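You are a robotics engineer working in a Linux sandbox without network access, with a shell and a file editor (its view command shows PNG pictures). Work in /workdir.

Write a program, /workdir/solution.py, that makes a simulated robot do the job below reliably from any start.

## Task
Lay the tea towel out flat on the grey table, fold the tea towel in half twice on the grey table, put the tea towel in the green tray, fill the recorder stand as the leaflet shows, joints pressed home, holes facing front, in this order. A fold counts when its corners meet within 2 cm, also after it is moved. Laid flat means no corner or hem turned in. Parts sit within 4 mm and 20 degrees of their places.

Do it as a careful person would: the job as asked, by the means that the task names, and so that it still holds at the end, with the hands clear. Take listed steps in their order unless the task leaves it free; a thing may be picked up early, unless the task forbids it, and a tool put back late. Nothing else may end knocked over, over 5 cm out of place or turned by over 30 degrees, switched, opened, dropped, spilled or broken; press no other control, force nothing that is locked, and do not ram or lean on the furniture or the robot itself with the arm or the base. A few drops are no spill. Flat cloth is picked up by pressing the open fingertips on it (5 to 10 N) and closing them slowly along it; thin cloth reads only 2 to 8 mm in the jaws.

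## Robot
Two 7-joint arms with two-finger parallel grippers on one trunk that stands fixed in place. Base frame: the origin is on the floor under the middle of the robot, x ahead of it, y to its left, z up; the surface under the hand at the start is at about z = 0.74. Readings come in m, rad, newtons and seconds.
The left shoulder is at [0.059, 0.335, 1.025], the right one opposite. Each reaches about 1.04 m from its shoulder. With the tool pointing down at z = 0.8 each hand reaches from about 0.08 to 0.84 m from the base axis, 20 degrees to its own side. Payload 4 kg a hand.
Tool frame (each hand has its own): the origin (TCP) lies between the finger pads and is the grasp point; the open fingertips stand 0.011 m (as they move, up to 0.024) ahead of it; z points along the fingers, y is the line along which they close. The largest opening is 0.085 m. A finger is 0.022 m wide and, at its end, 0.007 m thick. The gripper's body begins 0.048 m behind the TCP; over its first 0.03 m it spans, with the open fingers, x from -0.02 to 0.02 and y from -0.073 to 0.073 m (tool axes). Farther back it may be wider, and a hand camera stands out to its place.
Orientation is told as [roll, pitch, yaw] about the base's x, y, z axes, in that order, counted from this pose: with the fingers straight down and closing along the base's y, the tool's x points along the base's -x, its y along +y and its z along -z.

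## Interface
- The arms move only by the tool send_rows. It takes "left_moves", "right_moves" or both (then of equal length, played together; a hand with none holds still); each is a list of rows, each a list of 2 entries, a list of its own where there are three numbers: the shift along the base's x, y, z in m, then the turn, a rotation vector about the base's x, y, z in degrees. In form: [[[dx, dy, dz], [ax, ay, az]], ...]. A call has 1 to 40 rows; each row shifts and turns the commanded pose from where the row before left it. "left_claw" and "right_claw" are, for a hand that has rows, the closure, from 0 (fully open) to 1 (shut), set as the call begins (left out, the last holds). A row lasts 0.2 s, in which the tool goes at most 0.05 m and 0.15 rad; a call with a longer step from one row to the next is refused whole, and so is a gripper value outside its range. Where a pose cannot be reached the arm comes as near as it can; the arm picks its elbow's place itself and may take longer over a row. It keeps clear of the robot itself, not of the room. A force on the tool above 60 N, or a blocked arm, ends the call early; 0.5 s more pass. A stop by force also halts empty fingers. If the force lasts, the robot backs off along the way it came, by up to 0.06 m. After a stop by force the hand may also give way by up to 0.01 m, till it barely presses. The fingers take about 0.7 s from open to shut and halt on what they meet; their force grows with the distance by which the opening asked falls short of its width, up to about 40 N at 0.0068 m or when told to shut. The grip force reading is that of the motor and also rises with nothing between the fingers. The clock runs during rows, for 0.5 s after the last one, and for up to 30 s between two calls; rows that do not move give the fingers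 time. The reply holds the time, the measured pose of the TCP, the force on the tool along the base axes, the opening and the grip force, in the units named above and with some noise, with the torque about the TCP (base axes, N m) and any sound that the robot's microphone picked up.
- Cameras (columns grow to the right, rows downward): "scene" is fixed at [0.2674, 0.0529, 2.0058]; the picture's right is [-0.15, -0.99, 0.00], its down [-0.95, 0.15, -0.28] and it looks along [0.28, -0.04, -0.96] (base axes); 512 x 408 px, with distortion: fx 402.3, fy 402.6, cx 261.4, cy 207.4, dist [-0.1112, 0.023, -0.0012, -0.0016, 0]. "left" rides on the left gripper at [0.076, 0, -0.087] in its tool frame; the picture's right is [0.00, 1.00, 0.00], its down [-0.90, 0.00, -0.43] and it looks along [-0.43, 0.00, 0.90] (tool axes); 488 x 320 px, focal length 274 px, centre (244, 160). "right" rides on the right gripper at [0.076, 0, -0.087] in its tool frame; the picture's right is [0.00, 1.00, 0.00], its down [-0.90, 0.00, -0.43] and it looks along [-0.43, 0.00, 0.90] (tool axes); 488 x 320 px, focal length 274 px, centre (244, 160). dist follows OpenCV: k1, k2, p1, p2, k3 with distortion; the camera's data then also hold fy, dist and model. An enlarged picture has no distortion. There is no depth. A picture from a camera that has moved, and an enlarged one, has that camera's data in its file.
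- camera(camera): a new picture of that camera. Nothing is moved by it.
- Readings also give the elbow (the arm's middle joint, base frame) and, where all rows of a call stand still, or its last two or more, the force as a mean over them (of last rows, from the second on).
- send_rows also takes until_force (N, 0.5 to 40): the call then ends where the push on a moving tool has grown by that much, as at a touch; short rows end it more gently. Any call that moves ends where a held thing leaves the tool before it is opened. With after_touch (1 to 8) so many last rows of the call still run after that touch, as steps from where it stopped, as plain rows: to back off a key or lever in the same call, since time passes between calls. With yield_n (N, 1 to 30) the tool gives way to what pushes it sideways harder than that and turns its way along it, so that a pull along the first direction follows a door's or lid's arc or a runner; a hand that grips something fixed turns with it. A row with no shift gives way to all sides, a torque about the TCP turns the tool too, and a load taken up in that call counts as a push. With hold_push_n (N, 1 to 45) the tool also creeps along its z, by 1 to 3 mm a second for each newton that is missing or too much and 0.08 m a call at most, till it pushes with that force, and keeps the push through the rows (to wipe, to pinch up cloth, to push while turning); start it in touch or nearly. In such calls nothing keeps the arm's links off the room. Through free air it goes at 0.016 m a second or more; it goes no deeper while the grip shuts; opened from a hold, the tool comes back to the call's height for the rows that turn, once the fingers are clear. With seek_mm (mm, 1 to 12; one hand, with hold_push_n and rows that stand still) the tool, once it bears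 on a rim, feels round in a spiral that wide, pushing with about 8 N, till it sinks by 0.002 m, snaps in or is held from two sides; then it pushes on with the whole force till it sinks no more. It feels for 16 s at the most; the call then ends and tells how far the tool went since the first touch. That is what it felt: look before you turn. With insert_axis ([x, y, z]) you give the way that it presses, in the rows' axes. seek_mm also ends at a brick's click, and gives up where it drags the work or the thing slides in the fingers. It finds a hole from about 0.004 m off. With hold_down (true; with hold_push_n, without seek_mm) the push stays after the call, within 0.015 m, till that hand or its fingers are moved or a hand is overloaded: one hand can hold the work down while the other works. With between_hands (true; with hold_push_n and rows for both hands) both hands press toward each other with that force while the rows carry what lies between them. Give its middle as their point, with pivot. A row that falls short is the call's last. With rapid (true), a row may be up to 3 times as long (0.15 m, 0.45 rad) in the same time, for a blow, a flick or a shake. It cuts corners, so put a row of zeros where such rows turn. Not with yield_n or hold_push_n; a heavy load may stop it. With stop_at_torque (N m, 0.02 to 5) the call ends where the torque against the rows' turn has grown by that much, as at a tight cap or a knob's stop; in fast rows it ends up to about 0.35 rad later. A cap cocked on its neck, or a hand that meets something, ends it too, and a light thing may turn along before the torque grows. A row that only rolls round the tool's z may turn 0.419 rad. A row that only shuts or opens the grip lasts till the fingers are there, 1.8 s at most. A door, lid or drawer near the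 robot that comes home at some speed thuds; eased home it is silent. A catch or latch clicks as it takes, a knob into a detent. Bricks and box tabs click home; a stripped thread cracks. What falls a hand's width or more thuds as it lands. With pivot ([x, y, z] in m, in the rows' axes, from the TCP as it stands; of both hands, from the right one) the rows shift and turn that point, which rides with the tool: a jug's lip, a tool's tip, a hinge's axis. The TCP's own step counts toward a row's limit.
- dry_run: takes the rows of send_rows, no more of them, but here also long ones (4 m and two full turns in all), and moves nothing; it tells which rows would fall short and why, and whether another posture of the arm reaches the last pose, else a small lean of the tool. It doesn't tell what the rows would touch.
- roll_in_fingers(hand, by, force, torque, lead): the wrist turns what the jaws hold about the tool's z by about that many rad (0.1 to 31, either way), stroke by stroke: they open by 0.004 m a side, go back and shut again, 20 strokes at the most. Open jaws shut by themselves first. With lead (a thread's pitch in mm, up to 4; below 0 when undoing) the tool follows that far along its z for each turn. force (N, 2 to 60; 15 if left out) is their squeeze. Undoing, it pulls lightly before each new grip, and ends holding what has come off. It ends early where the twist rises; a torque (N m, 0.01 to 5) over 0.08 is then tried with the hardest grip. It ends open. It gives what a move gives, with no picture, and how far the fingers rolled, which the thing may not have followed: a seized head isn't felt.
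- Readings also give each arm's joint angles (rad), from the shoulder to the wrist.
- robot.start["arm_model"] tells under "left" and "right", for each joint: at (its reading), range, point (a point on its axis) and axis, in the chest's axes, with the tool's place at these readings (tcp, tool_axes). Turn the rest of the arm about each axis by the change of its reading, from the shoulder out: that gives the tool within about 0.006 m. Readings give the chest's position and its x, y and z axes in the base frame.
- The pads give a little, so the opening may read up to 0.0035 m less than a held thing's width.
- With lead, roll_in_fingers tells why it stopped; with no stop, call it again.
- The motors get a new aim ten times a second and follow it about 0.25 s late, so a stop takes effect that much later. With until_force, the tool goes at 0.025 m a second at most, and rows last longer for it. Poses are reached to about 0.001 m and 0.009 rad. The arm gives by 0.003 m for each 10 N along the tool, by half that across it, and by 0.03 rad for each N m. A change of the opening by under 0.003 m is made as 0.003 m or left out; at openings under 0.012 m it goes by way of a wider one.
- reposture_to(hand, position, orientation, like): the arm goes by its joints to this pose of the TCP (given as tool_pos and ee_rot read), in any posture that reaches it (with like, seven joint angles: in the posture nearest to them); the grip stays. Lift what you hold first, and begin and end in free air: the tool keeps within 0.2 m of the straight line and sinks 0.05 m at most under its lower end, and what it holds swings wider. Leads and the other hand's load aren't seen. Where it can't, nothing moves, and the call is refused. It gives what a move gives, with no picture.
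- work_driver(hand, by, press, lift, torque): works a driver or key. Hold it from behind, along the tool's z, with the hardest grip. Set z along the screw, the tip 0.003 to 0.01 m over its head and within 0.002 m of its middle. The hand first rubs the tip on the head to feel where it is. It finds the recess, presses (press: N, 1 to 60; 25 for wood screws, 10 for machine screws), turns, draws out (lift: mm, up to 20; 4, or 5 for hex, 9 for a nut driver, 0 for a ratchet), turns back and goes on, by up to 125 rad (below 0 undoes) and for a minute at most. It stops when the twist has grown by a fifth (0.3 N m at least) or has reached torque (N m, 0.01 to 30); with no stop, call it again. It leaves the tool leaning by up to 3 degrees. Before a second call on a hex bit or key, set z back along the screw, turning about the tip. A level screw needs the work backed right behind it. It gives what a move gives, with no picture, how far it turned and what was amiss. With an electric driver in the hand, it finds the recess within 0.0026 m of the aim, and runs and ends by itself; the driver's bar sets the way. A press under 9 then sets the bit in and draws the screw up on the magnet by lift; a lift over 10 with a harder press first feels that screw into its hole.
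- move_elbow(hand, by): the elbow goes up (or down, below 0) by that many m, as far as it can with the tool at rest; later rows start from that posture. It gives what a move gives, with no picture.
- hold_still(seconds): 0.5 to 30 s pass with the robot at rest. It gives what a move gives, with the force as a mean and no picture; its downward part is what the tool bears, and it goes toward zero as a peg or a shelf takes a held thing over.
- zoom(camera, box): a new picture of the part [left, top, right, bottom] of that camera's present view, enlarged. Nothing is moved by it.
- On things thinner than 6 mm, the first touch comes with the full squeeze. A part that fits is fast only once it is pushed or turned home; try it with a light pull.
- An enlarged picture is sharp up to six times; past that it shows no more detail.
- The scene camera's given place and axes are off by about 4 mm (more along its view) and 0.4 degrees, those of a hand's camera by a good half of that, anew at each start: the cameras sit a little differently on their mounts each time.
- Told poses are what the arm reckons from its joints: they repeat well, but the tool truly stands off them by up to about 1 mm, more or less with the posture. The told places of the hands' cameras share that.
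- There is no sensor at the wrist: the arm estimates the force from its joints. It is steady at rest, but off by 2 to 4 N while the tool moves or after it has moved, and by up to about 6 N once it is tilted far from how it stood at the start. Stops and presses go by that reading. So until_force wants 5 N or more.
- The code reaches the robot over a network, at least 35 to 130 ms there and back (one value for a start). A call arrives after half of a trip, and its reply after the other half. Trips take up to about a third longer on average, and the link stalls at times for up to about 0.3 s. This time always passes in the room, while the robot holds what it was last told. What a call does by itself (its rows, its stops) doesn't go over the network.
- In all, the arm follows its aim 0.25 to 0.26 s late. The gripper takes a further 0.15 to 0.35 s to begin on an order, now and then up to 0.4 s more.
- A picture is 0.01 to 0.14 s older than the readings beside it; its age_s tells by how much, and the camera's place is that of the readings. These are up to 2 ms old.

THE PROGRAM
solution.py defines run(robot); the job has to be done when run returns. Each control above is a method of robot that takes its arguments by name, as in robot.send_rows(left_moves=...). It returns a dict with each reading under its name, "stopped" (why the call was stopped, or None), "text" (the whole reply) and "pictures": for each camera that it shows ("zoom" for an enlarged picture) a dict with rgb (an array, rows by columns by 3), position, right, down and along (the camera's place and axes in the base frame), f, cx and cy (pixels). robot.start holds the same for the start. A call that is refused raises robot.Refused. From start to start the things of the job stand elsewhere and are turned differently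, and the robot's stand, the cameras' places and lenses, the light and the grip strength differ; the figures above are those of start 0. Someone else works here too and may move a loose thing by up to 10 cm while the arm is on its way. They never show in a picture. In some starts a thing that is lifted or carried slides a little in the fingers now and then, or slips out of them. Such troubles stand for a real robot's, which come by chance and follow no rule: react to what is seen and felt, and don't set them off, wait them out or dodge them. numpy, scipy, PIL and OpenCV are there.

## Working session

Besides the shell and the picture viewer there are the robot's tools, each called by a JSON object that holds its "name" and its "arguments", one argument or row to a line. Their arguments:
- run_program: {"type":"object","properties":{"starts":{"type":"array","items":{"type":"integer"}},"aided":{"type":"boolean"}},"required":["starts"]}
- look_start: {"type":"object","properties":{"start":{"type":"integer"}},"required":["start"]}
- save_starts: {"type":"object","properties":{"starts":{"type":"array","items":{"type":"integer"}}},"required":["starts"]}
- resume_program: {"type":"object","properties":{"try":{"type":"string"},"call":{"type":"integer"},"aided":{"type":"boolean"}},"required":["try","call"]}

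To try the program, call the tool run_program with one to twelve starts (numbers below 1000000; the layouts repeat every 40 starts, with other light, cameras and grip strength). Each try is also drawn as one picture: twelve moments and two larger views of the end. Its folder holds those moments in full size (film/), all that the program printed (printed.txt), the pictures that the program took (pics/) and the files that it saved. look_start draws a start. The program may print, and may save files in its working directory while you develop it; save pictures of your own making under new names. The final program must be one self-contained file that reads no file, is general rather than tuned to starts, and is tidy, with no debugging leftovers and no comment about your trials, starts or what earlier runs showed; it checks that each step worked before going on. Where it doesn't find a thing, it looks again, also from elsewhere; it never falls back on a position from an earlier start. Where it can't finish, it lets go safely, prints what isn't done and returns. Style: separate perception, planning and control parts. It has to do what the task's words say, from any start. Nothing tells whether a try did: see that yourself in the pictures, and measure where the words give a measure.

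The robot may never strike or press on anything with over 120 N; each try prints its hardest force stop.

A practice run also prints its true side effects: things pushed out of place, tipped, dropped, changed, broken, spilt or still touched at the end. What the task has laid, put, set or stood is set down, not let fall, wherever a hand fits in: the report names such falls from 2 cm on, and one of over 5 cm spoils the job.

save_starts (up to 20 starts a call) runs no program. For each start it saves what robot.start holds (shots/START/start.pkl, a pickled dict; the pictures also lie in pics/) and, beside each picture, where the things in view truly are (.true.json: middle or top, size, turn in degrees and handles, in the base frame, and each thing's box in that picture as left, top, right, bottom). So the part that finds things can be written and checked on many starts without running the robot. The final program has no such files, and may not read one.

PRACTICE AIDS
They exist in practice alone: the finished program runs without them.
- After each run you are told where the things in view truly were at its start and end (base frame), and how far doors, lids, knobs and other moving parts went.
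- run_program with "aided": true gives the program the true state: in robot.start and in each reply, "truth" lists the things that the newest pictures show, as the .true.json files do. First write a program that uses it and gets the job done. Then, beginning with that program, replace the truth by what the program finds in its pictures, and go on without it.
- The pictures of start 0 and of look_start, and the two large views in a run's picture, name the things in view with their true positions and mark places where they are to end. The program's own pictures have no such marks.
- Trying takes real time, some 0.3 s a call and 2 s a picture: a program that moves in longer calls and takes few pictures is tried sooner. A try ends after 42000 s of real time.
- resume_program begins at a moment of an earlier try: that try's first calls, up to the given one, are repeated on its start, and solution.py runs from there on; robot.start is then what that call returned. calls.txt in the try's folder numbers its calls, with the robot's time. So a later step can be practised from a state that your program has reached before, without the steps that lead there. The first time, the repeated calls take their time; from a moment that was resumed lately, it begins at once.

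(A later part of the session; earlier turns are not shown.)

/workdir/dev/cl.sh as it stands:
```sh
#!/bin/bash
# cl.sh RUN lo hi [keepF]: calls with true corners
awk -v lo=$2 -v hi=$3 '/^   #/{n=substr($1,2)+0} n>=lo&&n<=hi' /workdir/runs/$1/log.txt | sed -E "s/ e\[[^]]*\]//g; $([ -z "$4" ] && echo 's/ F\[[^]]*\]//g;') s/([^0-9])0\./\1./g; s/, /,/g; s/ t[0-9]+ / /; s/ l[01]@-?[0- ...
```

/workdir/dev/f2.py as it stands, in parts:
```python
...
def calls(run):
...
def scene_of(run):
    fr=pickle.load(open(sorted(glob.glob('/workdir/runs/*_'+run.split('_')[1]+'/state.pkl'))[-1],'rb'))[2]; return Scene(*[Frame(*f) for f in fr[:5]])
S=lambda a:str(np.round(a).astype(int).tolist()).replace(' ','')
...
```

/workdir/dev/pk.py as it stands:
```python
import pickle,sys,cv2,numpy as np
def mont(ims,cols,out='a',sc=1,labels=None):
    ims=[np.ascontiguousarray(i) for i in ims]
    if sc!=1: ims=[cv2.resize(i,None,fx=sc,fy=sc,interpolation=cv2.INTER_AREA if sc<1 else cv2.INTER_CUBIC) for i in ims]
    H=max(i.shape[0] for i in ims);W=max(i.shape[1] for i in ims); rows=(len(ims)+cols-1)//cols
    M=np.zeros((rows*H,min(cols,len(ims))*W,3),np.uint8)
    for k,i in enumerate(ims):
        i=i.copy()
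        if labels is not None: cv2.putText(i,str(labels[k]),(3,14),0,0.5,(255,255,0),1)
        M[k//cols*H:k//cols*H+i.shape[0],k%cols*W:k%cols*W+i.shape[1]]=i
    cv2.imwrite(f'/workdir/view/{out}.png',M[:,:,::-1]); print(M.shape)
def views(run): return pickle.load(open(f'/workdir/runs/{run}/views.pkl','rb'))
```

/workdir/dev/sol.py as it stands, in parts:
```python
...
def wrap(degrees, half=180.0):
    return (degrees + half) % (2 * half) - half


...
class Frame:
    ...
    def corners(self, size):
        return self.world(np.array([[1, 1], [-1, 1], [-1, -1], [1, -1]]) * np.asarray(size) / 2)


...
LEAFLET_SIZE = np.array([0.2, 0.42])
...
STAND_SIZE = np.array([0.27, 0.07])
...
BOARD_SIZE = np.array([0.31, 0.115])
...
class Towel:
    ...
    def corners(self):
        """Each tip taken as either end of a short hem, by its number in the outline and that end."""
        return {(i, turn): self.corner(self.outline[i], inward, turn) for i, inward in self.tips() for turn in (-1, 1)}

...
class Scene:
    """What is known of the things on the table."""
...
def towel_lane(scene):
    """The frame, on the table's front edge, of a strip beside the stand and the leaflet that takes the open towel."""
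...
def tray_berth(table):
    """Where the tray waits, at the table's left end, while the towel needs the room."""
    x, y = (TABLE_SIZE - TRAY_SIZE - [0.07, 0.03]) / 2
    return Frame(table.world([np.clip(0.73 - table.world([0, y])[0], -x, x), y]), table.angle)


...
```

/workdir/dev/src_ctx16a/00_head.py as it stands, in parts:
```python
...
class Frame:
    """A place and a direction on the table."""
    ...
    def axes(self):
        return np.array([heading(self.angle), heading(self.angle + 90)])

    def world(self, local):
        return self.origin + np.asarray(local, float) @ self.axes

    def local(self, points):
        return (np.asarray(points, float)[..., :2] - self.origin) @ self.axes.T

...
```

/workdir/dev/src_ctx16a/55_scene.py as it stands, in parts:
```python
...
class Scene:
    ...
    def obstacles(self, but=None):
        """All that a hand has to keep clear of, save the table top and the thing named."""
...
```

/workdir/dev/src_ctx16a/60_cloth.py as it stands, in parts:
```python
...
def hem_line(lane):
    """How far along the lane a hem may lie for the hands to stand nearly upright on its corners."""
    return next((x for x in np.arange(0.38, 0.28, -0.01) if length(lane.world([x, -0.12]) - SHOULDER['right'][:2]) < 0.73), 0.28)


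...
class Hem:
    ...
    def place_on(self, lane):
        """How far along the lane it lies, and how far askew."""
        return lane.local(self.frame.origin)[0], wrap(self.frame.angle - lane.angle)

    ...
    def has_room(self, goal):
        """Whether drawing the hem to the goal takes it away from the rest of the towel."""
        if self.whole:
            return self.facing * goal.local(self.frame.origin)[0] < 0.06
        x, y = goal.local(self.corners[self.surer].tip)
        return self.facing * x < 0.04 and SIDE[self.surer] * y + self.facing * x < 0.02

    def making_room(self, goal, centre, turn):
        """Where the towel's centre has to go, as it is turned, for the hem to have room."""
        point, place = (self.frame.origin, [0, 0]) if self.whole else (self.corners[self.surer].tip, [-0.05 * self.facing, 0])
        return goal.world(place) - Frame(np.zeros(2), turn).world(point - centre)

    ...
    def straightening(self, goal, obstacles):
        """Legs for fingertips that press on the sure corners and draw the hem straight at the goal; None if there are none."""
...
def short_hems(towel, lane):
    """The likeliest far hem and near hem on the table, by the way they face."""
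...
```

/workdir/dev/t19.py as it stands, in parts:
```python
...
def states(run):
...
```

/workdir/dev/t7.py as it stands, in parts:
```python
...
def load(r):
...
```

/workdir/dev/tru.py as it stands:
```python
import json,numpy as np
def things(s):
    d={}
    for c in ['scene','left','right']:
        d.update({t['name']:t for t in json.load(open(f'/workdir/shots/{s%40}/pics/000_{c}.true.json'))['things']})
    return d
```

View /workdir/view/a.png

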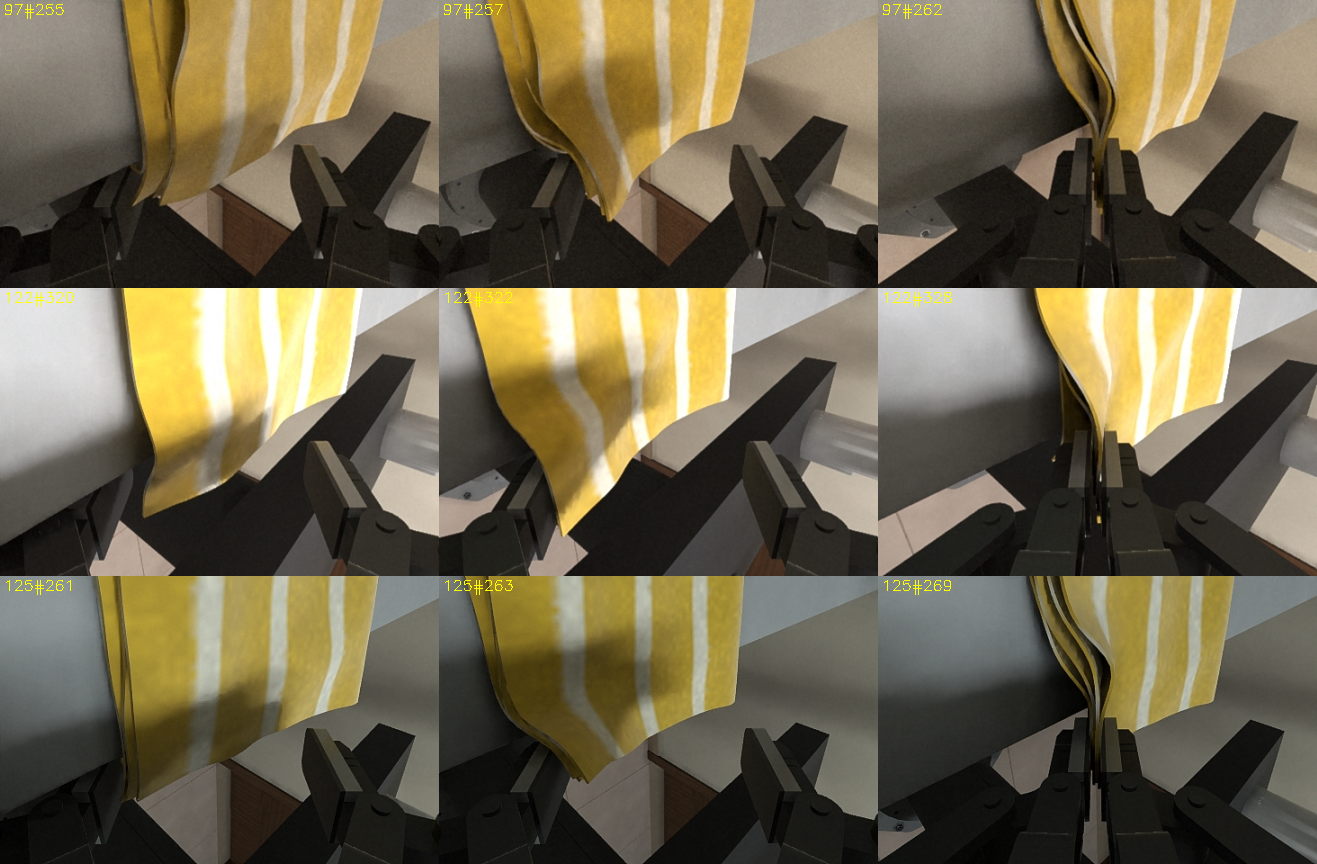

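```bash
cd /workdir/dev; cat > f5.py <<'E'
"""hanging states: corner 3 relative to corner 2, before / hanging / after"""
from f2 import *
for run in sys.argv[1:]:
    K=calls(run); T=scene_of(run).table; loc=lambda d:np.r_[T.axes@d[:2],d[2:]]; last=-9
    for i,c in enumerate(K):
        if c['hs']=='lr' and c['P']['l'].p[2]>1.05 and c['G']['l']<.01 and c['C'][:2,2].min()>250 and i>last+5:
            last=i; j=next(j for j in range(i,len(K)) if K[j]['G']['l']>.04)
            print(run[9:],c['n'],'before',S(loc(K[i-6]['C'][3]-K[i-6]['C'][2])),'hang',S(loc(K[i+1]['C'][3]-K[i+1]['C'][2])),'after',S(loc(K[j]['C'][3]-K[j]['C'][2])))
E
python f5.py 095_start133 095_start157 094_start97 094_start117 094_start80 094_start112 095_start137 095_start122 094_start93 095_start152; cat t19.py | head -20; cat > t34.py <<'E'
from t19 import *
for c,sc,lane,tw,C in states('095_start140'):
    if c in (50,71,80):
        h=short_hems(tw,lane)[1]; print(c,lane.origin,lane.angle,hem_line(lane),h.place_on(lane),sc.leaflet.origin,sc.table.local(lane.origin))
        x,askew=h.place_on(lane); goal=Frame(lane.world([np.clip(x+.03,.28,hem_line(lane)),0]),lane.angle)
        print(bool(h.straightening(goal,sc.obstacles())),h.has_room(goal),lane.local(tw.centre),lane.local(h.making_room(goal,tw.centre,0)))
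E
python t34.py; ./cl.sh 095_start140 52 58 | cut -c1-200
```

```text
133 140 before [-79,202,-2] hang [-66,262,8] after [-42,256,-1]
133 232 before [-7,258,-1] hang [-36,259,39] after [-44,257,0]
133 371 before [-79,212,0] hang [-49,262,3] after [-42,266,4]
157 135 before [-53,239,0] hang [2,274,6] after [-30,270,20]
97 151 before [-6,152,2] hang [-1,271,18] after [-13,279,13]
117 150 before [-84,81,1] hang [-7,267,-7] after [-14,266,17]
80 154 before [-7,237,0] hang [-21,260,26] after [-49,263,21]
80 252 before [-61,217,0] hang [-13,265,26] after [-53,240,0]
80 312 before [63,237,4] hang [-13,272,19] after [-33,262,20]
112 154 before [-122,186,0] hang [-29,244,6] after [-18,264,21]
112 308 before [-35,269,23] hang [-25,259,-8] after [-16,272,23]
137 152 before [-47,190,0] hang [-25,254,-12] after [-79,220,0]
137 226 before [-59,226,0] hang [33,171,-17] after [-24,197,0]
137 405 before [-67,84,11] hang [-97,-7,26] after [-146,23,0]
122 153 before [-52,228,0] hang [10,255,-51] after [7,272,32]
122 209 before [-60,179,4] hang [-34,230,-36] after [-9,286,18]
93 127 before [-70,191,0] hang [6,268,18] after [-31,269,11]
152 187 before [23,227,-2] hang [31,266,-15] after [58,264,20]
152 242 before [7,287,19] hang [-29,278,-28] after [7,282,14]
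import sys,re; sys.path.insert(0,'/workdir/dev')
from pk import *
from sol import *
def states(run):
    V=views(run); L=open(f'/workdir/runs/{run}/log.txt').read().splitlines(); 
    fr=pickle.load(open(sorted(__import__('glob').glob('/workdir/runs/*_'+run.split('_')[1]+'/state.pkl'))[-1],'rb'))[2]; sc=Scene(*[Frame(*f) for f in fr[:5]]); sc.tray=tray_berth(sc.table); lane=towel_lane(sc)
    done=None
    for l in L:
        if l.strip().startswith('#'): n=int(l.split()[0][1:])
        if l.startswith('SEE'): c=n+1
        if l.startswith('HEM') and c!=done:
            done=c; i=next(i for i,v in enumerate(V) if v['call']==c); P,A=(Picture(v,v['mount'],v['grey']) for v in V[i:i+2]); T=V[i]['truth'].get('tea towel')
            yield c,sc,lane,Towel([P],Frame(np.array(T['centre'][:2]),lane.angle),A if V[i+1]['call']<=c+2 else None),np.array(T['own_corners'])
if __name__=='__main__':
  for run in sys.argv[1:]:
    for c,sc,lane,tw,C in states(run):
        who=lambda k:'%d@%d s%.2f f%.2f'%(np.linalg.norm(C[:,:2]-k.tip,axis=1).argmin(),1000*np.linalg.norm(C[:,:2]-k.tip,axis=1).min(),k.sharp,k.free)
        print(run[9:],c,' || '.join('%.2f %s, %s c%d a%d'%(m,who(b),who(a),1000*length(a.tip-b.tip),wrap(bearing(b.tip-a.tip)-90-lane.angle)) for m,a,b in sorted(tw.hems(),key=lambda h:-h[0])[:3]).replace('0.','.'))
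50 [0.26      0.1993228] 0.0 0.38 (np.float64(0.3774451308760602), np.float64(34.48098192581085)) [ 0.79326798 -0.24038212] [-0.32       0.2133228]
False True [ 0.30635245 -0.05271445] [ 0.30890732 -0.04102412]
80 [0.26      0.1993228] 0.0 0.38 (np.float64(0.3792385087555376), np.float64(35.98803599742632)) [ 0.79326798 -0.24038212] [-0.32       0.2133228]
False True [ 0.30828492 -0.04257385] [ 0.30904641 -0.03711088]
 #53 l<[.5668,.1467,.8414] y180> g.0664  C [[409,7,1],[483,85,1],[715,79,1],[562,299,1],.781]
 #54 l<[.5655,.1467,.762] y180> g.0664  C [[409,7,1],[483,85,1],[715,79,1],[562,299,1],.781]
 #55 l<[.5662,.146,.7597] y180> g.0668 6  C [[410,7,1],[483,85,1],[715,79,1],[562,299,1],.781]
 #56 l<[.5688,.1564,.7595] y180> g.0668 6  C [[417,7,1],[487,90,1],[715,81,1],[563,301,1],.779]
 #57 l<[.5679,.1583,.8167] y180> g.0664  C [[417,7,1],[487,90,1],[715,81,1],[563,301,1],.779]
 #58 l<[.4776,.1582,1.151] y180 l25@0> g.0852  C [[417,7,1],[487,90,1],[715,81,1],[563,301,1],.779]Traceback (most recent call last):
  File "/workdir/dev/t34.py", line 2, in <module>
    for c,sc,lane,tw,C in states('095_start140'):
                          ~~~~~~^^^^^^^^^^^^^^^^
  File "/workdir/dev/t19.py", line 12, in states
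    done=c; i=next(i for i,v in enumerate(V) if v['call']==c); P,A=(Picture(v,v['mount'],v['grey']) for v in V[i:i+2]); T=V[i]['truth'].get('tea towel')
                                                               ^^^
  File "/workdir/dev/t19.py", line 12, in <genexpr>
    done=c; i=next(i for i,v in enumerate(V) if v['call']==c); P,A=(Picture(v,v['mount'],v['grey']) for v in V[i:i+2]); T=V[i]['truth'].get('tea towel')
                                                                    ~~~~~~~^^^^^^^^^^^^^^^^^^^^^^^^
  File "/workdir/dev/sol.py", line 106, in __init__
    self.position = np.array(data['position'], float) + mount[:3] @ told
                                                        ~~~~~^^^^
TypeError: 'NoneType' object is not subscriptable
```

```bash
cd /workdir/dev; sed -i 's/P,A=(Picture(v,v\[.mount.\],v\[.grey.\]) for v in V\[i:i+2\])/P,A=(v["mount"] is not None and Picture(v,v["mount"],v["grey"]) for v in V[i:i+2])/' t19.py; cat > t34.py <<'E'
from t19 import *
import sol
o=sol.tip_pose
def tp(*a,**k):
    r=o(*a,**k); print(a[0],np.round(a[1],3),round(a[2]),r, r is None and o(*a[:3],(),*a[4:])); return r
for c,sc,lane,tw,C in states('095_start140'):
    if c==50:
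        h=short_hems(tw,lane)[1]; sol.tip_pose=tp; print(sc.stand)
        x,askew=h.place_on(lane); goal=Frame(lane.world([np.clip(x+.03,.28,hem_line(lane)),0]),lane.angle)
        print(bool(h.straightening(goal,sc.obstacles()))); break
E
python t34.py; sed -n 1,135p ../src/50_reach.py; cat ../src/55_scene.py
```

```text
Frame(origin=array([ 0.5245, -0.182 ]), angle=21.0)
left [0.57  0.28  0.747] 248 <[0.5699, 0.2799, 0.769] y248 l0@-0> False
right [0.701 0.093 0.747] 173 <[0.6972, 0.0905, 0.7685] y173 l12@34> False
left [0.581 0.295 0.747] 231 <[0.581, 0.2951, 0.769] y231 l0@-0> False
right [0.686 0.082 0.747] 175 <[0.6837, 0.0802, 0.7688] y175 l8@34> False
left [0.594 0.309 0.747] 214 <[0.5943, 0.3093, 0.769] y214 l0@-0> False
right [0.669 0.073 0.747] 177 <[0.6668, 0.0721, 0.7689] y177 l6@34> False
left [0.61  0.322 0.747] 197 <[0.6071, 0.3204, 0.7688] y197 l8@29> False
right [0.649 0.068 0.747] 178 <[0.6483, 0.0675, 0.769] y178 l2@34> False
left [0.627 0.333 0.747] 180 None <[0.6273, 0.3326, 0.769] y180 l0@0>
right [0.627 0.066 0.747] 180 <[0.6273, 0.0661, 0.769] y180 l0@0> False
False

# ============================================================================
# Planning
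# ============================================================================

SHOULDER = {'left': np.array([0.06, 0.335, 1.025]), 'right': np.array([0.06, -0.335, 1.025])}
UPPER_ARM, FOREARM, WRIST_TO_TCP = 0.421, 0.314, 0.31
WIDEST = 0.0853
CAMERA_IN_TOOL = np.array([0.076, 0.0, -0.087])
CAMERA_TILT = 25.5
DOWN_AXES = np.diag([-1.0, 1.0, -1.0])


def lean_matrix(lean):
    return turned([lean[1], -lean[0], 0], 1)


class Pose:
    """A tool pose: turned by `yaw` about the vertical, then tipped so that the fingers point toward `lean`.

    The length of `lean` is the angle from straight down. At yaw 180 the camera is on the far side.
    """

    def __init__(self, p, yaw=180.0, lean=(0, 0)):
        self.p, self.yaw, self.lean = np.array(p, float), float(yaw), np.array(lean, float)
        self.axes = lean_matrix(self.lean) @ turned(UP, self.yaw) @ DOWN_AXES

    @staticmethod
    def of(p, axes, near_yaw=180.0):
        lean = unit(axes[:2, 2]) * np.degrees(np.arccos(np.clip(-axes[2, 2], -1, 1)))
        upright = lean_matrix(lean).T @ axes @ DOWN_AXES
        return Pose(p, near_yaw + wrap(bearing(upright[:, 0]) - near_yaw), lean)

    def shifted(self, by):
        return Pose(self.p + (at_height(by, 0.0) if len(by) == 2 else by), self.yaw, self.lean)

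    def at_z(self, z):
        return Pose(at_height(self.p, z), self.yaw, self.lean)

    def backed(self, by):
        return self.shifted(-by * self.axes[:, 2])

    def toward(self, other, t):
        return Pose(self.p + t * (other.p - self.p), self.yaw + t * (other.yaw - self.yaw),
                    self.lean + t * (other.lean - self.lean))

    def turn_to(self, other):
        return abs(other.yaw - self.yaw) + length(other.lean - self.lean)

    def world(self, points):
        return self.p + np.asarray(points) @ self.axes.T

    def local(self, points):
        return (np.asarray(points) - self.p) @ self.axes

    def __repr__(s): return f'<{np.round(s.p, 4).tolist()} y{s.yaw:.0f} l{length(s.lean):.0f}@{bearing(s.lean):.0f}>'  # DBG


def middle_yaw(hand, pose):
    """The yaw at which the last wrist joint is in the middle of its range."""
    return 180 + bearing(pose.backed(WRIST_TO_TCP).p - SHOULDER[hand])


def wrist_span(hand, pose):
    return length(pose.backed(WRIST_TO_TCP).p - SHOULDER[hand])


def forearm_to(wrist):
    """The direction of the forearm, elbow up, for a wrist that far from its shoulder."""
    span, along = length(wrist), unit(wrist)
    foot = (UPPER_ARM ** 2 - FOREARM ** 2 + span ** 2) / (2 * span)
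    return unit((span - foot) * along - np.sqrt(UPPER_ARM ** 2 - foot ** 2) * unit(UP - along[2] * along))


def in_reach(hand, pose, twist=158):
    """Whether the arm gets to the pose elbow up, with room in its joints.

    The wrist has to stay bent downward: where it straightens, the elbow swings out sideways.
    """
    wrist = pose.p - WRIST_TO_TCP * pose.axes[:, 2] - SHOULDER[hand]
    near_trunk = wrist[0] < 0.08 + 0.1 * max(0, -SIDE[hand] * wrist[1])
    if near_trunk or not 0.31 < length(wrist) < 0.71 or abs(pose.yaw - 180 - bearing(wrist)) > twist:
        return False
    forearm, outward = forearm_to(wrist), at_height(unit(wrist[:2]), 0.0)
    under = forearm[2] * outward - (forearm @ outward) * UP
    return forearm @ pose.axes[:, 2] > np.cos(np.radians(108)) and under @ pose.axes[:, 2] > 0.2


def eased(hand, pose, way=None, most=50):
    """The pose, leaned no more than the arm needs: along `way`, else along the line from the shoulder."""
    way = unit((pose.p - SHOULDER[hand])[:2]) if way is None else way
    options = (Pose(pose.p, pose.yaw, pose.lean + way * lean) for lean in sorted(range(-most, most + 1, 2), key=abs))
    return next((option for option in options if in_reach(hand, option, twist=np.inf)), None)


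def unwound(hand, pose):
    """The same pose with its yaw inside the last joint's range."""
    middle = middle_yaw(hand, pose)
    return Pose(pose.p, middle + wrap(pose.yaw - middle), pose.lean)


def eye(target, yaw, tilt, distance):
    """The pose whose camera looks at the target along `yaw`, `tilt` away from straight down."""
    pose = Pose(np.zeros(3), yaw, heading(yaw) * (tilt - CAMERA_TILT))
    sight = lean_matrix(heading(yaw) * tilt) @ -UP
    return pose.shifted(np.asarray(target) - sight * distance - pose.world(CAMERA_IN_TOOL))


def finger_reach(opening):
    """How far the fingertips stand ahead of the TCP."""
    return np.sqrt(0.0571 ** 2 - (opening / 2 - 0.0051) ** 2) - 0.032


def hand_balls(opening):
    """Balls (x, y, z, radius in the tool frame) that fill the fingers, the gripper, the camera and the wrist."""
    inner, tip = opening / 2, finger_reach(opening)
    links = [((inner + 0.0035, tip - 0.0035), (inner + 0.008, tip - 0.04), 0.011, 0.004),
             ((inner + 0.008, tip - 0.04), (inner + 0.0255, tip - 0.051), 0.0135, 0.007),
             ((inner + 0.0255, tip - 0.051), (0.062, -0.08), 0.0135, 0.007),
             ((inner + 0.008, tip - 0.046), (0.0132, -0.077), 0.0195, 0.007)]
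    balls = [(x, side * y, z, radius) for start, end, half_width, radius in links for y, z in np.linspace(start, end, 5)
             for x in np.linspace(radius - half_width, half_width - radius, 3) for side in (1, -1)]
    balls += [(0, y, -0.1, 0.034) for y in (-0.012, 0.012)] + [(0, 0, z, 0.046) for z in np.arange(-0.33, -0.12, 0.025)]
    balls += [(x, y, -0.102, 0.02) for x in (-0.038, 0.055, 0.08) for y in (-0.012, 0.012)]
    return np.array(balls)


def placed(balls, pose):
    return np.column_stack([pose.world(balls[:, :3]), balls[:, 3]])


@dataclass(eq=False)
class Block:
    """An upright box to keep clear of."""
    frame: Frame

SEAT_Z = {'rod': STAND_TOP_Z, 'foot': STAND_TOP_Z, 'middle': STAND_TOP_Z + 0.046, 'head': STAND_TOP_Z + 0.202}
LEAFLET_ORDER = [('rod', 'orange')] + [(kind, colour) for kind in ('foot', 'middle', 'head') for colour in COLOURS]


@dataclass(eq=False)
class Scene:
    """What is known of the things on the table."""
    table: Frame
    tray: Frame
    leaflet: Frame
    stand: Frame
    board: Frame
    loose: dict = field(default_factory=dict)
    fitted: list = field(default_factory=list)

    def seat(self, kind, colour):
        """The part as it sits in the stand."""
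        return Part(kind, colour, at_height(self.stand.world([SEAT_X[colour], 0]), SEAT_Z[kind]),
                    front=None if kind == 'rod' else at_height(-heading(self.stand.angle), 0.0))

    def support(self, place):
        """The height of the table, or of the board or stand that lies on it there."""
        for frame, size, top in ((self.board, BOARD_SIZE, BOARD_TOP_Z), (self.stand, STAND_SIZE, STAND_TOP_Z)):
            if box_distance(*frame.local(place), size) < 0.008:
                return top
        return TABLE_Z

    def parts(self, but=None):
        known = {**self.loose, **{key: self.seat(*key) for key in self.fitted}}
        return [part for key, part in known.items() if key != but]

    def search(self, pictures, key, grid):
        """Looks for a loose part in the pictures, away from the things that could be taken for it."""
        places = grid.points.reshape(-1, 2)
        allowed = (box_distance(*self.leaflet.local(places).T, LEAFLET_SIZE) > -0.02) \
            & (box_distance(*self.table.local(places).T, TABLE_SIZE) < 0)
        for other in self.parts(key) + stand_discs(self.stand):
            if other.colour == key[1]:
                allowed &= other.distance(at_height(places, other.middle[2])) > 0.008
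        return find_part(pictures, *key, grid, allowed.reshape(grid.shape), self.support)

    def obstacles(self, but=None):
        """All that a hand has to keep clear of, save the table top and the thing named."""
        things = room_blocks(self.table) + self.parts(but) + [
            Tent(self.leaflet, LEAFLET_SIZE, TABLE_Z + LEAFLET_HEIGHT), Block(self.stand, STAND_SIZE, STAND_TOP_Z),
            Block(self.board, BOARD_SIZE, BOARD_TOP_Z if self.loose or self.fitted else BOARD_TOP_Z + 0.21)]
        things += [Part('peg', 'black', at_height(self.stand.world([x, 0]), STAND_TOP_Z + 0.006)) for x in SEAT_X.values()]
        things += [Part('peg', 'wood', at_height(self.board.world([x, y]), BOARD_TOP_Z))
                   for x in np.arange(-2, 3) * 0.064 for y in (-0.034, 0.034)]
        return things + ([Block(self.tray, TRAY_SIZE, TRAY_RIM_Z)] if but != 'tray' else [])
```

```bash
cd /workdir/dev; sed -n 1,25p t27.py; sed -n 135,260p ../src/50_reach.py
```

```text
import glob
from pk import *
from sol import *
for d in sorted(glob.glob('/workdir/runs/09[34]_*')):
    run=d.split('/')[-1]; V=views(run); L=open(d+'/log.txt').read().splitlines()
    sc=Scene(*[Frame(*f) for f in pickle.load(open(d+'/state.pkl','rb'))[2][:5]]); lane=towel_lane(sc); rows=[]
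    for l in L:
        if l.strip().startswith('#'): n=int(l.split()[0][1:])
        if l.startswith('SEE') and float(l.split()[2])>.108: rows.append(n)
    for n in rows[-2:]:
        v=next(v for v in V if v['call']==n+1); T=v['truth']['tea towel']; tw=Towel([Picture(v,v['mount'],v['grey'])],Frame(np.array(T['centre'][:2]),lane.angle)); s=tw.sheet(); C=np.array(T['own_corners'])
        print(run[2:].replace('_start','_'),n,'f%d'%(1000*s.fault),*['%d(z%d d%d)'%(1000*np.linalg.norm(tw.outline-c,axis=1).min(),1000*C[np.linalg.norm(C[:,:2]-c,axis=1).argmin(),2]-740,1000*np.linalg.norm(C[:,:2]-c,axis=1).min()) for c in s.corners])
    frame: Frame
    size: np.ndarray
    top: float

    def distance(self, points):
        return outside(*(np.abs(self.frame.local(points)) - np.asarray(self.size) / 2).T, points[:, 2] - self.top)


class Tent(Block):
    """A folded card that stands on its two long edges."""

    def distance(self, points):
        x, y = np.abs(self.frame.local(points)).T
        slope = unit([self.top - TABLE_Z, self.size[0] / 2])
        return outside(x * slope[0] + (points[:, 2] - self.top) * slope[1] - 0.01, y - self.size[1] / 2 - 0.01,
                       points[:, 2] - self.top)


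class OtherHand:
    """The hand that stays where it is, with the margin that the robot keeps from it."""

    def __init__(self, pose):
        self.balls = placed(np.array([(0, 0, z, 0.085) for z in np.arange(-0.33, 0, 0.05)] + [(0.06, 0, -0.1, 0.07)]), pose)

    def distance(self, points):
        return (np.linalg.norm(points[:, None] - self.balls[:, :3], axis=2) - self.balls[:, 3]).min(1)


def clearance(balls, obstacles):
    return min((float((thing.distance(balls[:, :3]) - balls[:, 3]).min()) for thing in obstacles), default=1.0)


def room_blocks(table):
    """The walls behind and to the right of the table, and the robot's own stand."""
    return [Block(Frame(table.world([TABLE_SIZE[0] / 2 + 0.5, 0]), table.angle), (1, 4), 3),
            Block(Frame(table.world([0, -TABLE_SIZE[1] / 2 - 0.5]), table.angle), (4, 1), 3),
            Block(Frame(np.zeros(2), 0), (0.35, 0.94), 0.75)]


class Chain:
    """An arm's joints, for foreseeing where its elbow goes."""

    def __init__(self, model, chest):
        self.zero, self.axes = np.array(model['at']), np.array(model['axis'], float)
        self.points = np.vstack([model['point'], model['tcp']]) + chest

    def joints(self, angles):
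        points, axes = self.points.copy(), self.axes.copy()
        for i, angle in enumerate(np.degrees(angles - self.zero)):
            turn = turned(axes[i], angle)
            points[i + 1:] = points[i] + (points[i + 1:] - points[i]) @ turn.T
            axes[i + 1:] = axes[i + 1:] @ turn.T
        return points, axes

    def jacobian(self, angles):
        points, axes = self.joints(angles)
        return np.vstack([np.cross(axes, points[7] - points[:7]).T, axes.T])

    def safe_rows(self, angles, rows, walls):
        """How many of the rows can run before the elbow has swung too far aside or toward a wall."""
        angles = np.array(angles, float)
        for count, (shift, turn) in enumerate(rows):
            for _ in range(2):
                angles += np.linalg.pinv(self.jacobian(angles), 0.01) @ np.r_[shift, np.radians(turn)] / 2
            shoulder, elbow, wrist = self.joints(angles)[0][[1, 3, 5]]
            aside = unit(np.cross(UP, wrist - shoulder))
            swing = (elbow - shoulder) @ aside
            room, best = (clearance(np.array([[*place, 0]]), walls) for place in (elbow, elbow - swing * aside))
            if abs(swing) > 0.15 or abs(angles[2]) > 0.8 or room < min(0.11, best - 0.025):
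                return count
        return len(rows)

    def untwisting(self, angles):
        """Postures, all with the same tool pose, that take the twist out of the upper arm and so raise the elbow."""
        angles, count, postures = np.array(angles, float), int(abs(angles[2]) / 0.45) + 1, []
        step = -angles[2] / count / 10
        for _ in range(count):
            for _ in range(10):
                jacobian = self.jacobian(angles)
                angles += np.insert(np.linalg.pinv(np.delete(jacobian, 2, 1), 0.01) @ (-step * jacobian[:, 2]), 2, step)
            postures.append(angles.copy())
        return postures


def way_clearance(poses, balls, obstacles):
    """The least clearance along straight legs between poses."""
    steps = [a.toward(b, t) for a, b in zip(poses, poses[1:])
             for t in np.linspace(0, 1, int(length(b.p - a.p) / 0.012 + a.turn_to(b) / 8) + 2)]
    return clearance(np.concatenate([placed(balls, pose) for pose in steps]), obstacles)


def route(hand, start, goal, balls, obstacles):
    """Poses that lead up, across and down to the goal, no higher than need be; None if there is no way."""
    def climb(pose, z):
        return [eased(hand, pose.at_z(level)) for level in np.linspace(pose.p[2], z, int((z - pose.p[2]) / 0.09) + 2)[1:]]

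    walls = obstacles[:2]
    beside_wall = min(clearance(placed(balls, pose), walls) for pose in (start, goal))
    for bulge in (0, 0.1):
        for z in np.arange(max(start.p[2], goal.p[2]), 1.35, 0.025):
            up, down = climb(start, z), climb(goal, z)
            if None in up + down:
                break
            ends = [pose.shifted([0, bulge]) for pose in (up[-1], down[-1])]
            across = [eased(hand, ends[0].toward(ends[1], t)) for t in (np.linspace(0, 1, 5) if bulge else (0.25, 0.5, 0.75))]
            level = [up[-1], *across, down[-1]]
            if None not in across and way_clearance(level, balls, obstacles[2:]) > 0.022 \
                    and way_clearance(level, balls, walls) > min(0.022, beside_wall - 0.003):
                return [*up, *across, *down[::-1], goal]
    return None


def viewpoint(hand, target, yaw, tilt, distance, obstacles, screens=()):
    """A clear, reachable camera pose near the one asked for, with no screen before the target; None if there is none."""
    changes = sorted(itertools.product(range(-40, 41, 10), range(-30, 21, 5), range(0, 21, 4)),
                     key=lambda c: abs(c[0]) + 2 * abs(c[1]) + 2 * c[2])
    balls = hand_balls(WIDEST)
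    for more_yaw, more_tilt, farther in changes:
        pose = unwound(hand, eye(target, yaw + more_yaw, tilt + more_tilt, distance + farther / 100))
        sight = np.column_stack([np.linspace(target, pose.world(CAMERA_IN_TOOL), 30)[2:], np.full(28, 0.012)])
        if in_reach(hand, pose) and clearance(placed(balls, pose), obstacles) > 0.03 and clearance(sight, screens) > 0:
            return pose
    return None
```

```bash
cd /workdir/dev; sed -n 1,30p rl.py | cut -c1-260; ls t2*.py t3*.py; grep -l "tray_berth" t*.py
```

```text
"""recorder log events with their pictures"""
import sys,re,glob; sys.path.insert(0,'/workdir/dev')
from pk import *
import sol; from sol import *
sol.log=lambda *a:None
PART=r"\[(\w+) (\w+) (\[.*?\]) tilt ([\d.]+)@(\S+) front (\S+)\]"
def part_of(l):
    m=re.search(PART,l); t=np.radians(float(m[4])); ax=np.r_[np.sin(t)*heading(float(m[5])),np.cos(t)]
    p=Part(m[2],m[1],np.zeros(3),ax); p.base=np.array(eval(m[3]))-ax*p.length/2
    if m[6]!='None': p.front=at_height(heading(float(m[6])),0.)
    return p
def pic(v): return Picture(v,v['mount'],v['grey'])
def events(run,kinds):
    V=views(run); L=open(f'/workdir/runs/{run}/log.txt').read().splitlines()
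    for i,l in enumerate(L):
        if l.startswith(kinds):
            nxt=next((int(x.split()[0][1:]) for x in L[i:] if x.startswith('   #')),99999)
            yield l,[v for v in V if v['call']<nxt][-3:]
def draw(p,parts,reach=.003):
    im=cv2.resize(p.rgb,None,fx=2,fy=2)
    for part in parts:
        pts,n=part.outline(p.position); o=edge_offsets(p,part,reach)
        for a,b,c in zip(pts,n,o):
            cv2.circle(im,tuple((2*p.pixels(a)+.5).astype(int).tolist()),2,(0,255,0) if np.isfinite(c) else (255,0,255) if np.isnan(c) else (0,0,0),-1)
            if np.isfinite(c): cv2.circle(im,tuple((2*p.pixels(a+b*c)+.5).astype(int).tolist()),2,(255,255,0),-1)
    return im
t2.py
t20.py
t21.py
t22.py
t23.py
t24.py
t25.py
t26.py
t27.py
t28.py
t29.py
t3.py
t30.py
t31.py
t32.py
t33.py
t34.py
t10.py
t11.py
t12.py
t13.py
t19.py
```

```bash
cd /workdir/dev; sed -n 1,12p t33.py | cut -c1-300; sed -n 1,12p t10.py | cut -c1-300
```

```text
"""offline recorder planning on all layouts, with random drops"""
import sys,time,glob; sys.path.insert(0,'/workdir/dev')
import sol; from sol import *
from tru import things
sol.log=lambda *a:None
def scene_of(s):
    T=things(s); F=lambda n:Frame(np.array((T[n].get('centre') or T[n]['top'])[:2]),T[n]['yaw']+90)
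    st=[f for f in glob.glob('/workdir/runs/09*/state.pkl') if int(f.split('start')[1].split('/')[0])%40==s]
    if st: sc=Scene(*[Frame(*f) for f in pickle.load(open(st[-1],'rb'))[2]])
    else:
        if not {'grey table','recorder stand','drying board'}<=set(T): return None
        T.setdefault('towel tray',dict(top=[.6,.35],yaw=-90))
import sys; sys.path.insert(0,'/workdir/dev')
from sol import *
import sol
tp=sol.tip_pose
def tp2(hand,point,yaw,obstacles=(),ways=(0,)):
    r=tp(hand,point,yaw,obstacles,ways)
    if r is None:
        p=tp(hand,point,yaw); print('   fail',hand,p,p and [(i,type(o).__name__,round(room_for(hand,p,0,[o]),3)) for i,o in enumerate(obstacles) if room_for(hand,p,0,[o])<.016])
    return r
sol.tip_pose=tp2
for s in (13,20,25,36,39,11):
    S,T=pickle.load(open(f'/workdir/runs/023_start{s}/views.pkl','rb'))
```

```bash
cd /workdir/dev; sed -n 12,22p t33.py | cut -c1-300; cat > lay.py <<'E'
import sys,glob; sys.path.insert(0,'/workdir/dev')
import sol; from sol import *
from tru import things
sol.log=lambda *a:None
def layout(s):
    st=[f for f in sorted(glob.glob('/workdir/runs/*/state.pkl')) if int(f.split('start')[1].split('/')[0])%40==s and int(f.split('/')[3][:3])>=90]
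    if st: return Scene(*[Frame(*f) for f in pickle.load(open(st[-1],'rb'))[2]])
    T=things(s); F=lambda n,a=90:Frame(np.array((T[n].get('centre') or T[n]['top'])[:2]),wrap(T[n]['yaw']+a))
    lf=[n for n in T if 'leaf' in n]
    if not {'grey table','recorder stand','drying board'}<=set(T) or not lf: return None
    return Scene(F('grey table'),Frame(np.array([.6,.35]),0),F(lf[0]),F('recorder stand'),F('drying board'))
if __name__=='__main__':
  for s in range(40):
    sc=layout(s)
    if not sc: print(s,'-',end=' | '); continue
    T=sc.table; lane=towel_lane(sc); b=lane.local(tray_berth(T).origin)
    ys=[T.local(f.corners(z))[:,1].max() for f,z in ((sc.stand,STAND_SIZE),(sc.leaflet,LEAFLET_SIZE+.02),(sc.board,BOARD_SIZE+.08))]
    print(s,'x%d a%d'%(100*lane.origin[0],T.angle),'slb'[np.argmax(ys)],'y%d'%(100*T.local(lane.origin)[1]),'tray %d gap %d'%(100*(b[0]-.14),100*(b[1]-.1125-.146)),end=' | ' if s%3<2 else '\n')
E
python lay.py; python - <<'E'
import sys; sys.path.insert(0,'/workdir/dev')
from tru import things
for s in (0,5,20):
    T=things(s); print({k:(v.get('top') or v.get('centre'),v.get('size')) for k,v in T.items() if 'table' in k})
E
```

```text
        T.setdefault('towel tray',dict(top=[.6,.35],yaw=-90))
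        tb=F('grey table'); sc=Scene(tb,F('towel tray'),F('leaflet') if 'leaflet' in T else Frame(tb.world([.2,-.345]),tb.angle),F('recorder stand'),F('drying board'))
    for k,c in LEAFLET_ORDER:
        t=T.get('cleaning rod' if k=='rod' else f'{c} {k} joint')
        if not t: continue
        ax=UP if t['tilt']<30 else at_height(heading(t['yaw']),0.); p=Part(k,c,np.zeros(3),ax); p.base=np.array(t['centre'])-ax*p.length/2
        if p.upright and k!='rod': p.front=at_height(heading(t['yaw']-90),0.)
        sc.loose[k,c]=p
    return sc
def solve(sc,key,rng):
    o=''
0 x39 a-4 l y15 tray 17 gap 6 | 1 - | 2 x32 a-3 l y11 tray 24 gap 9
3 x29 a-5 s y11 tray 26 gap 9 | 4 x29 a1 l y13 tray 30 gap 7 | 5 x42 a0 s y10 tray 17 gap 10
6 x24 a5 l y11 tray 32 gap 9 | 7 x39 a-4 s y13 tray 17 gap 7 | 8 x39 a-6 l y7 tray 15 gap 14
9 x28 a-4 s y9 tray 28 gap 11 | 10 - | 11 x32 a1 s y13 tray 27 gap 8
12 x32 a3 l y18 tray 28 gap 3 | 13 x27 a-5 s y13 tray 28 gap 8 | 14 - | 15 x32 a-7 l y14 tray 22 gap 6 | 16 - | 17 x43 a-7 l y5 tray 10 gap 16
18 - | 19 - | 20 x25 a0 l y21 tray 32 gap 0
21 x32 a-4 s y9 tray 23 gap 11 | 22 x26 a-1 l y18 tray 32 gap 3 | 23 x40 a-4 s y11 tray 16 gap 10
24 - | 25 x23 a6 s y17 tray 32 gap 4 | 26 x33 a-3 l y20 tray 23 gap 1
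27 - | 28 x35 a4 l y10 tray 26 gap 10 | 29 - | 30 x44 a-3 l y6 tray 12 gap 14 | 31 x30 a-1 l y15 tray 27 gap 5 | 32 x41 a-5 s y10 tray 13 gap 10
33 - | 34 x36 a2 l y6 tray 24 gap 15 | 35 x40 a-4 s y12 tray 16 gap 8
36 - | 37 x43 a-3 l y12 tray 13 gap 9 | 38 x35 a4 l y8 tray 26 gap 12
39 - | {'grey table': ([0.702, 0.022, 0.74], [1.18, 0.62])}
{'grey table': ([0.739, -0.061, 0.74], [1.18, 0.62])}
{'grey table': ([0.578, -0.015, 0.74], [1.18, 0.62])}
```

```bash
cd /workdir; python dev/sv.py 8 094_start85:50:260 095_start120:50:290
```

```text
(1200, 1912, 3)
```

View /workdir/view/a.png

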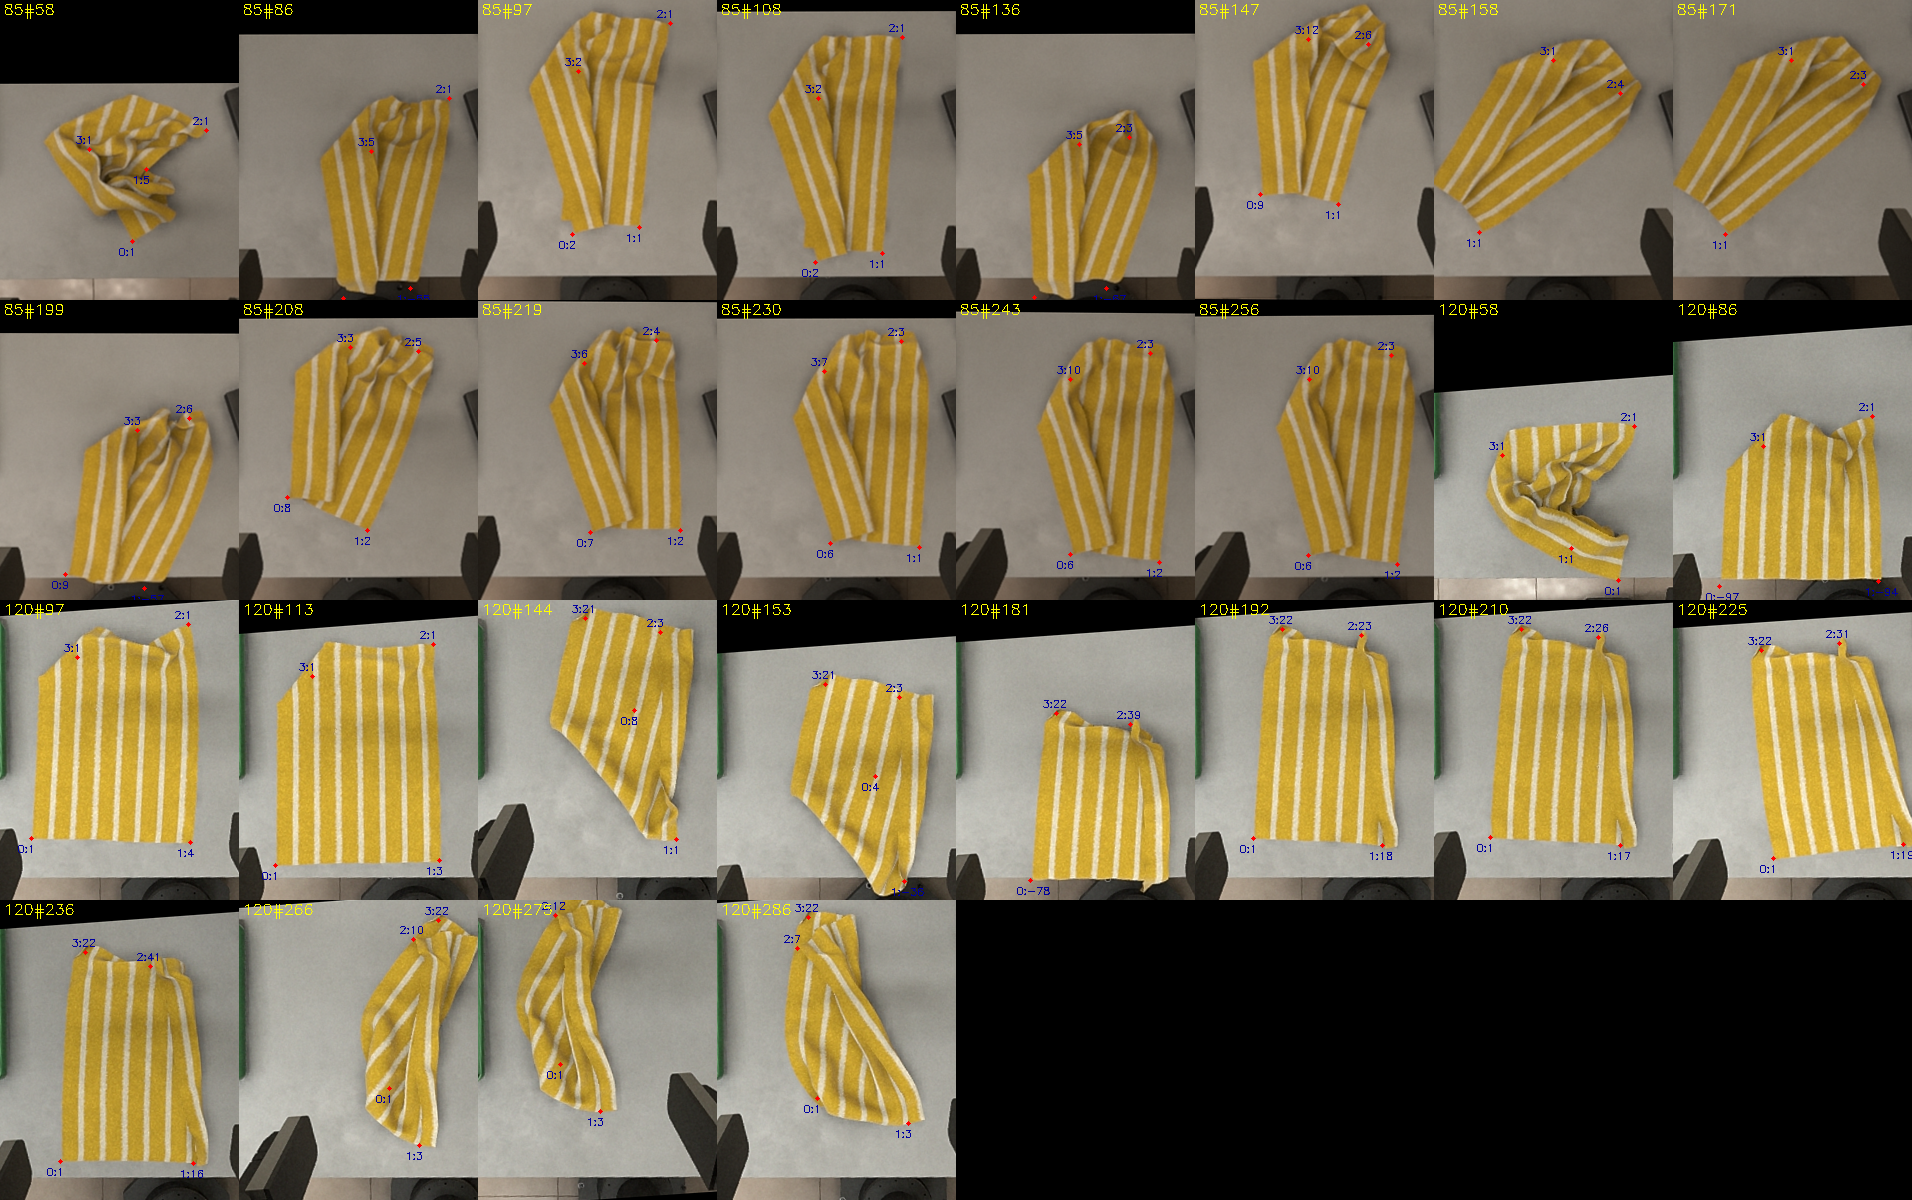

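```bash
cd /workdir; dev/cl.sh 095_start137 103 110 F | cut -c1-230;  dev/cl.sh 095_start137 119 123 F | cut -c1-230; dev/cl.sh 095_start120 243 256 | cut -c1-200 | awk 'NR==1||NR>6'
```

```text
 #103 l<[.5459,.2429,.8488] y258> F[-2.0,-.4,3.7] g.0  C [[537,125,2],[506,-23,5],[838,-96,8],[847,116,1],.768]
 #104 r<[.5234,-.0073,.8492] y78> F[-.1,-.5,.3] g.0  C [[537,125,2],[506,-23,5],[838,-96,8],[847,116,1],.768]
 #105 r<[.5237,-.0087,.7693] y78> F[-1.2,-.9,-.7] g.0 l<[.5471,.1014,.7685] y258> F[-.6,-.4,3.7] g.0  C [[537,127,1],[506,-23,5],[838,-96,8],[847,116,1],.768]
 #106 r<[.5237,-.0086,.7651] y78> F[-1.0,-1.0,3.9] g.0 l<[.5471,.1012,.7692] y258> F[-.6,-.5,3.6] g.0 4  C [[537,127,1],[506,-23,2],[838,-96,8],[847,116,1],.768]
 #107 r<[.5242,-.008,.7651] y78> F[-.6,-2.6,9.6] g.0 11  C [[537,127,1],[507,-22,2],[838,-96,8],[847,116,1],.768]
 #108 l<[.5808,.2584,.7635] y258> F[-1.2,-1.0,2.9] g.0 4  C [[539,133,2],[507,-22,2],[838,-96,8],[847,116,1],.768]
 #109 r<[.5221,-.009,.8188] y78> F[.7,-1.2,.7] g.0 l<[.5811,.2577,.8229] y258> F[-1.2,-.1,2.1] g.0  C [[539,133,2],[507,-23,5],[838,-96,8],[847,116,1],.768]
 #110 r<[.4203,-.3703,1.1002] y180> F[-.9,-.8,-.9] g.0  C [[539,133,2],[507,-23,5],[838,-96,8],[847,116,1],.768]
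 #119 l<[.5496,.1093,.7692] y258> F[-1.6,.6,5.1] g.0 r<[.5245,-.0033,.7691] y78> F[-.2,-1.1,-.2] g.0  C [[540,134,1],[507,-23,5],[838,-96,8],[847,116,1],.768]
 #120 l<[.5493,.1087,.7704] y258> F[-1.2,1.6,3.9] g.0 r<[.5246,-.0031,.7652] y78> F[-1.8,-.6,2.6] g.0 4  C [[539,133,1],[506,-23,2],[838,-96,8],[847,116,1],.768]
 #121 l<[.5499,.1083,.7664] y258> F[-2.4,-.2,8.2] g.0 11  C [[539,133,1],[506,-23,2],[838,-96,8],[847,116,1],.768]
 #122 r<[.4897,-.1552,.7646] y78 l6@27> F[-.1,3.2,6.6] g.0 4  C [[541,133,1],[503,-31,4],[838,-96,7],[845,114,1],.768]
 #123 l<[.5488,.1092,.8227] y258> F[-2.5,-.9,1.1] g.0 r<[.4831,-.1597,.8214] y78 l6@27> F[-1.1,-.9,-.6] g.0  C [[535,129,2],[503,-31,4],[838,-96,7],[845,114,1],.768]
 #243 l<[.4628,.2704,.7617] y221> g.0524 r<[.4447,.0741,.763] y127> g.0521 8  C [[431,305,1],[411,72,2],[770,119,41],[803,234,22],.781]
 #249 l<[.479,.2508,.8121] y221> g.0 r<[.4652,.0882,.8122] y127> g.0028  C [[431,286,5],[448,97,38],[760,116,46],[796,235,22],.813]
 #250 l<[.9022,.2433,1.1341] y221 l46@-7> g.0 r<[.8901,.0724,1.1296] y131 l60@26> g.0028  C [[873,85,193],[907,96,362],[903,88,81],[910,49,3],1.135]
 #251 l<[.902,.2432,1.1348] y221 l46@-7> g.0 r<[.8898,.0725,1.1296] y131 l60@26> g.0028  C [[871,102,191],[906,97,362],[893,88,82],[896,41,1],1.135]
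 #254 l<[.5086,.2703,.7694] y221> g.0 r<[.4978,.1092,.7696] y131> g.0028  C [[553,137,1],[478,115,1],[817,72,11],[846,26,22],.772]
 #255 l<[.5085,.2706,.7655] y221> g.0 r<[.4977,.1092,.7672] y131> g.0028 6  C [[553,137,1],[477,114,2],[816,72,10],[846,26,22],.772]
 #256 l<[.5053,.2742,.7641] y221> g.0099 r<[.494,.1061,.7667] y131> g.0109 6  C [[552,137,1],[471,109,2],[815,73,10],[845,26,22],.772]
```

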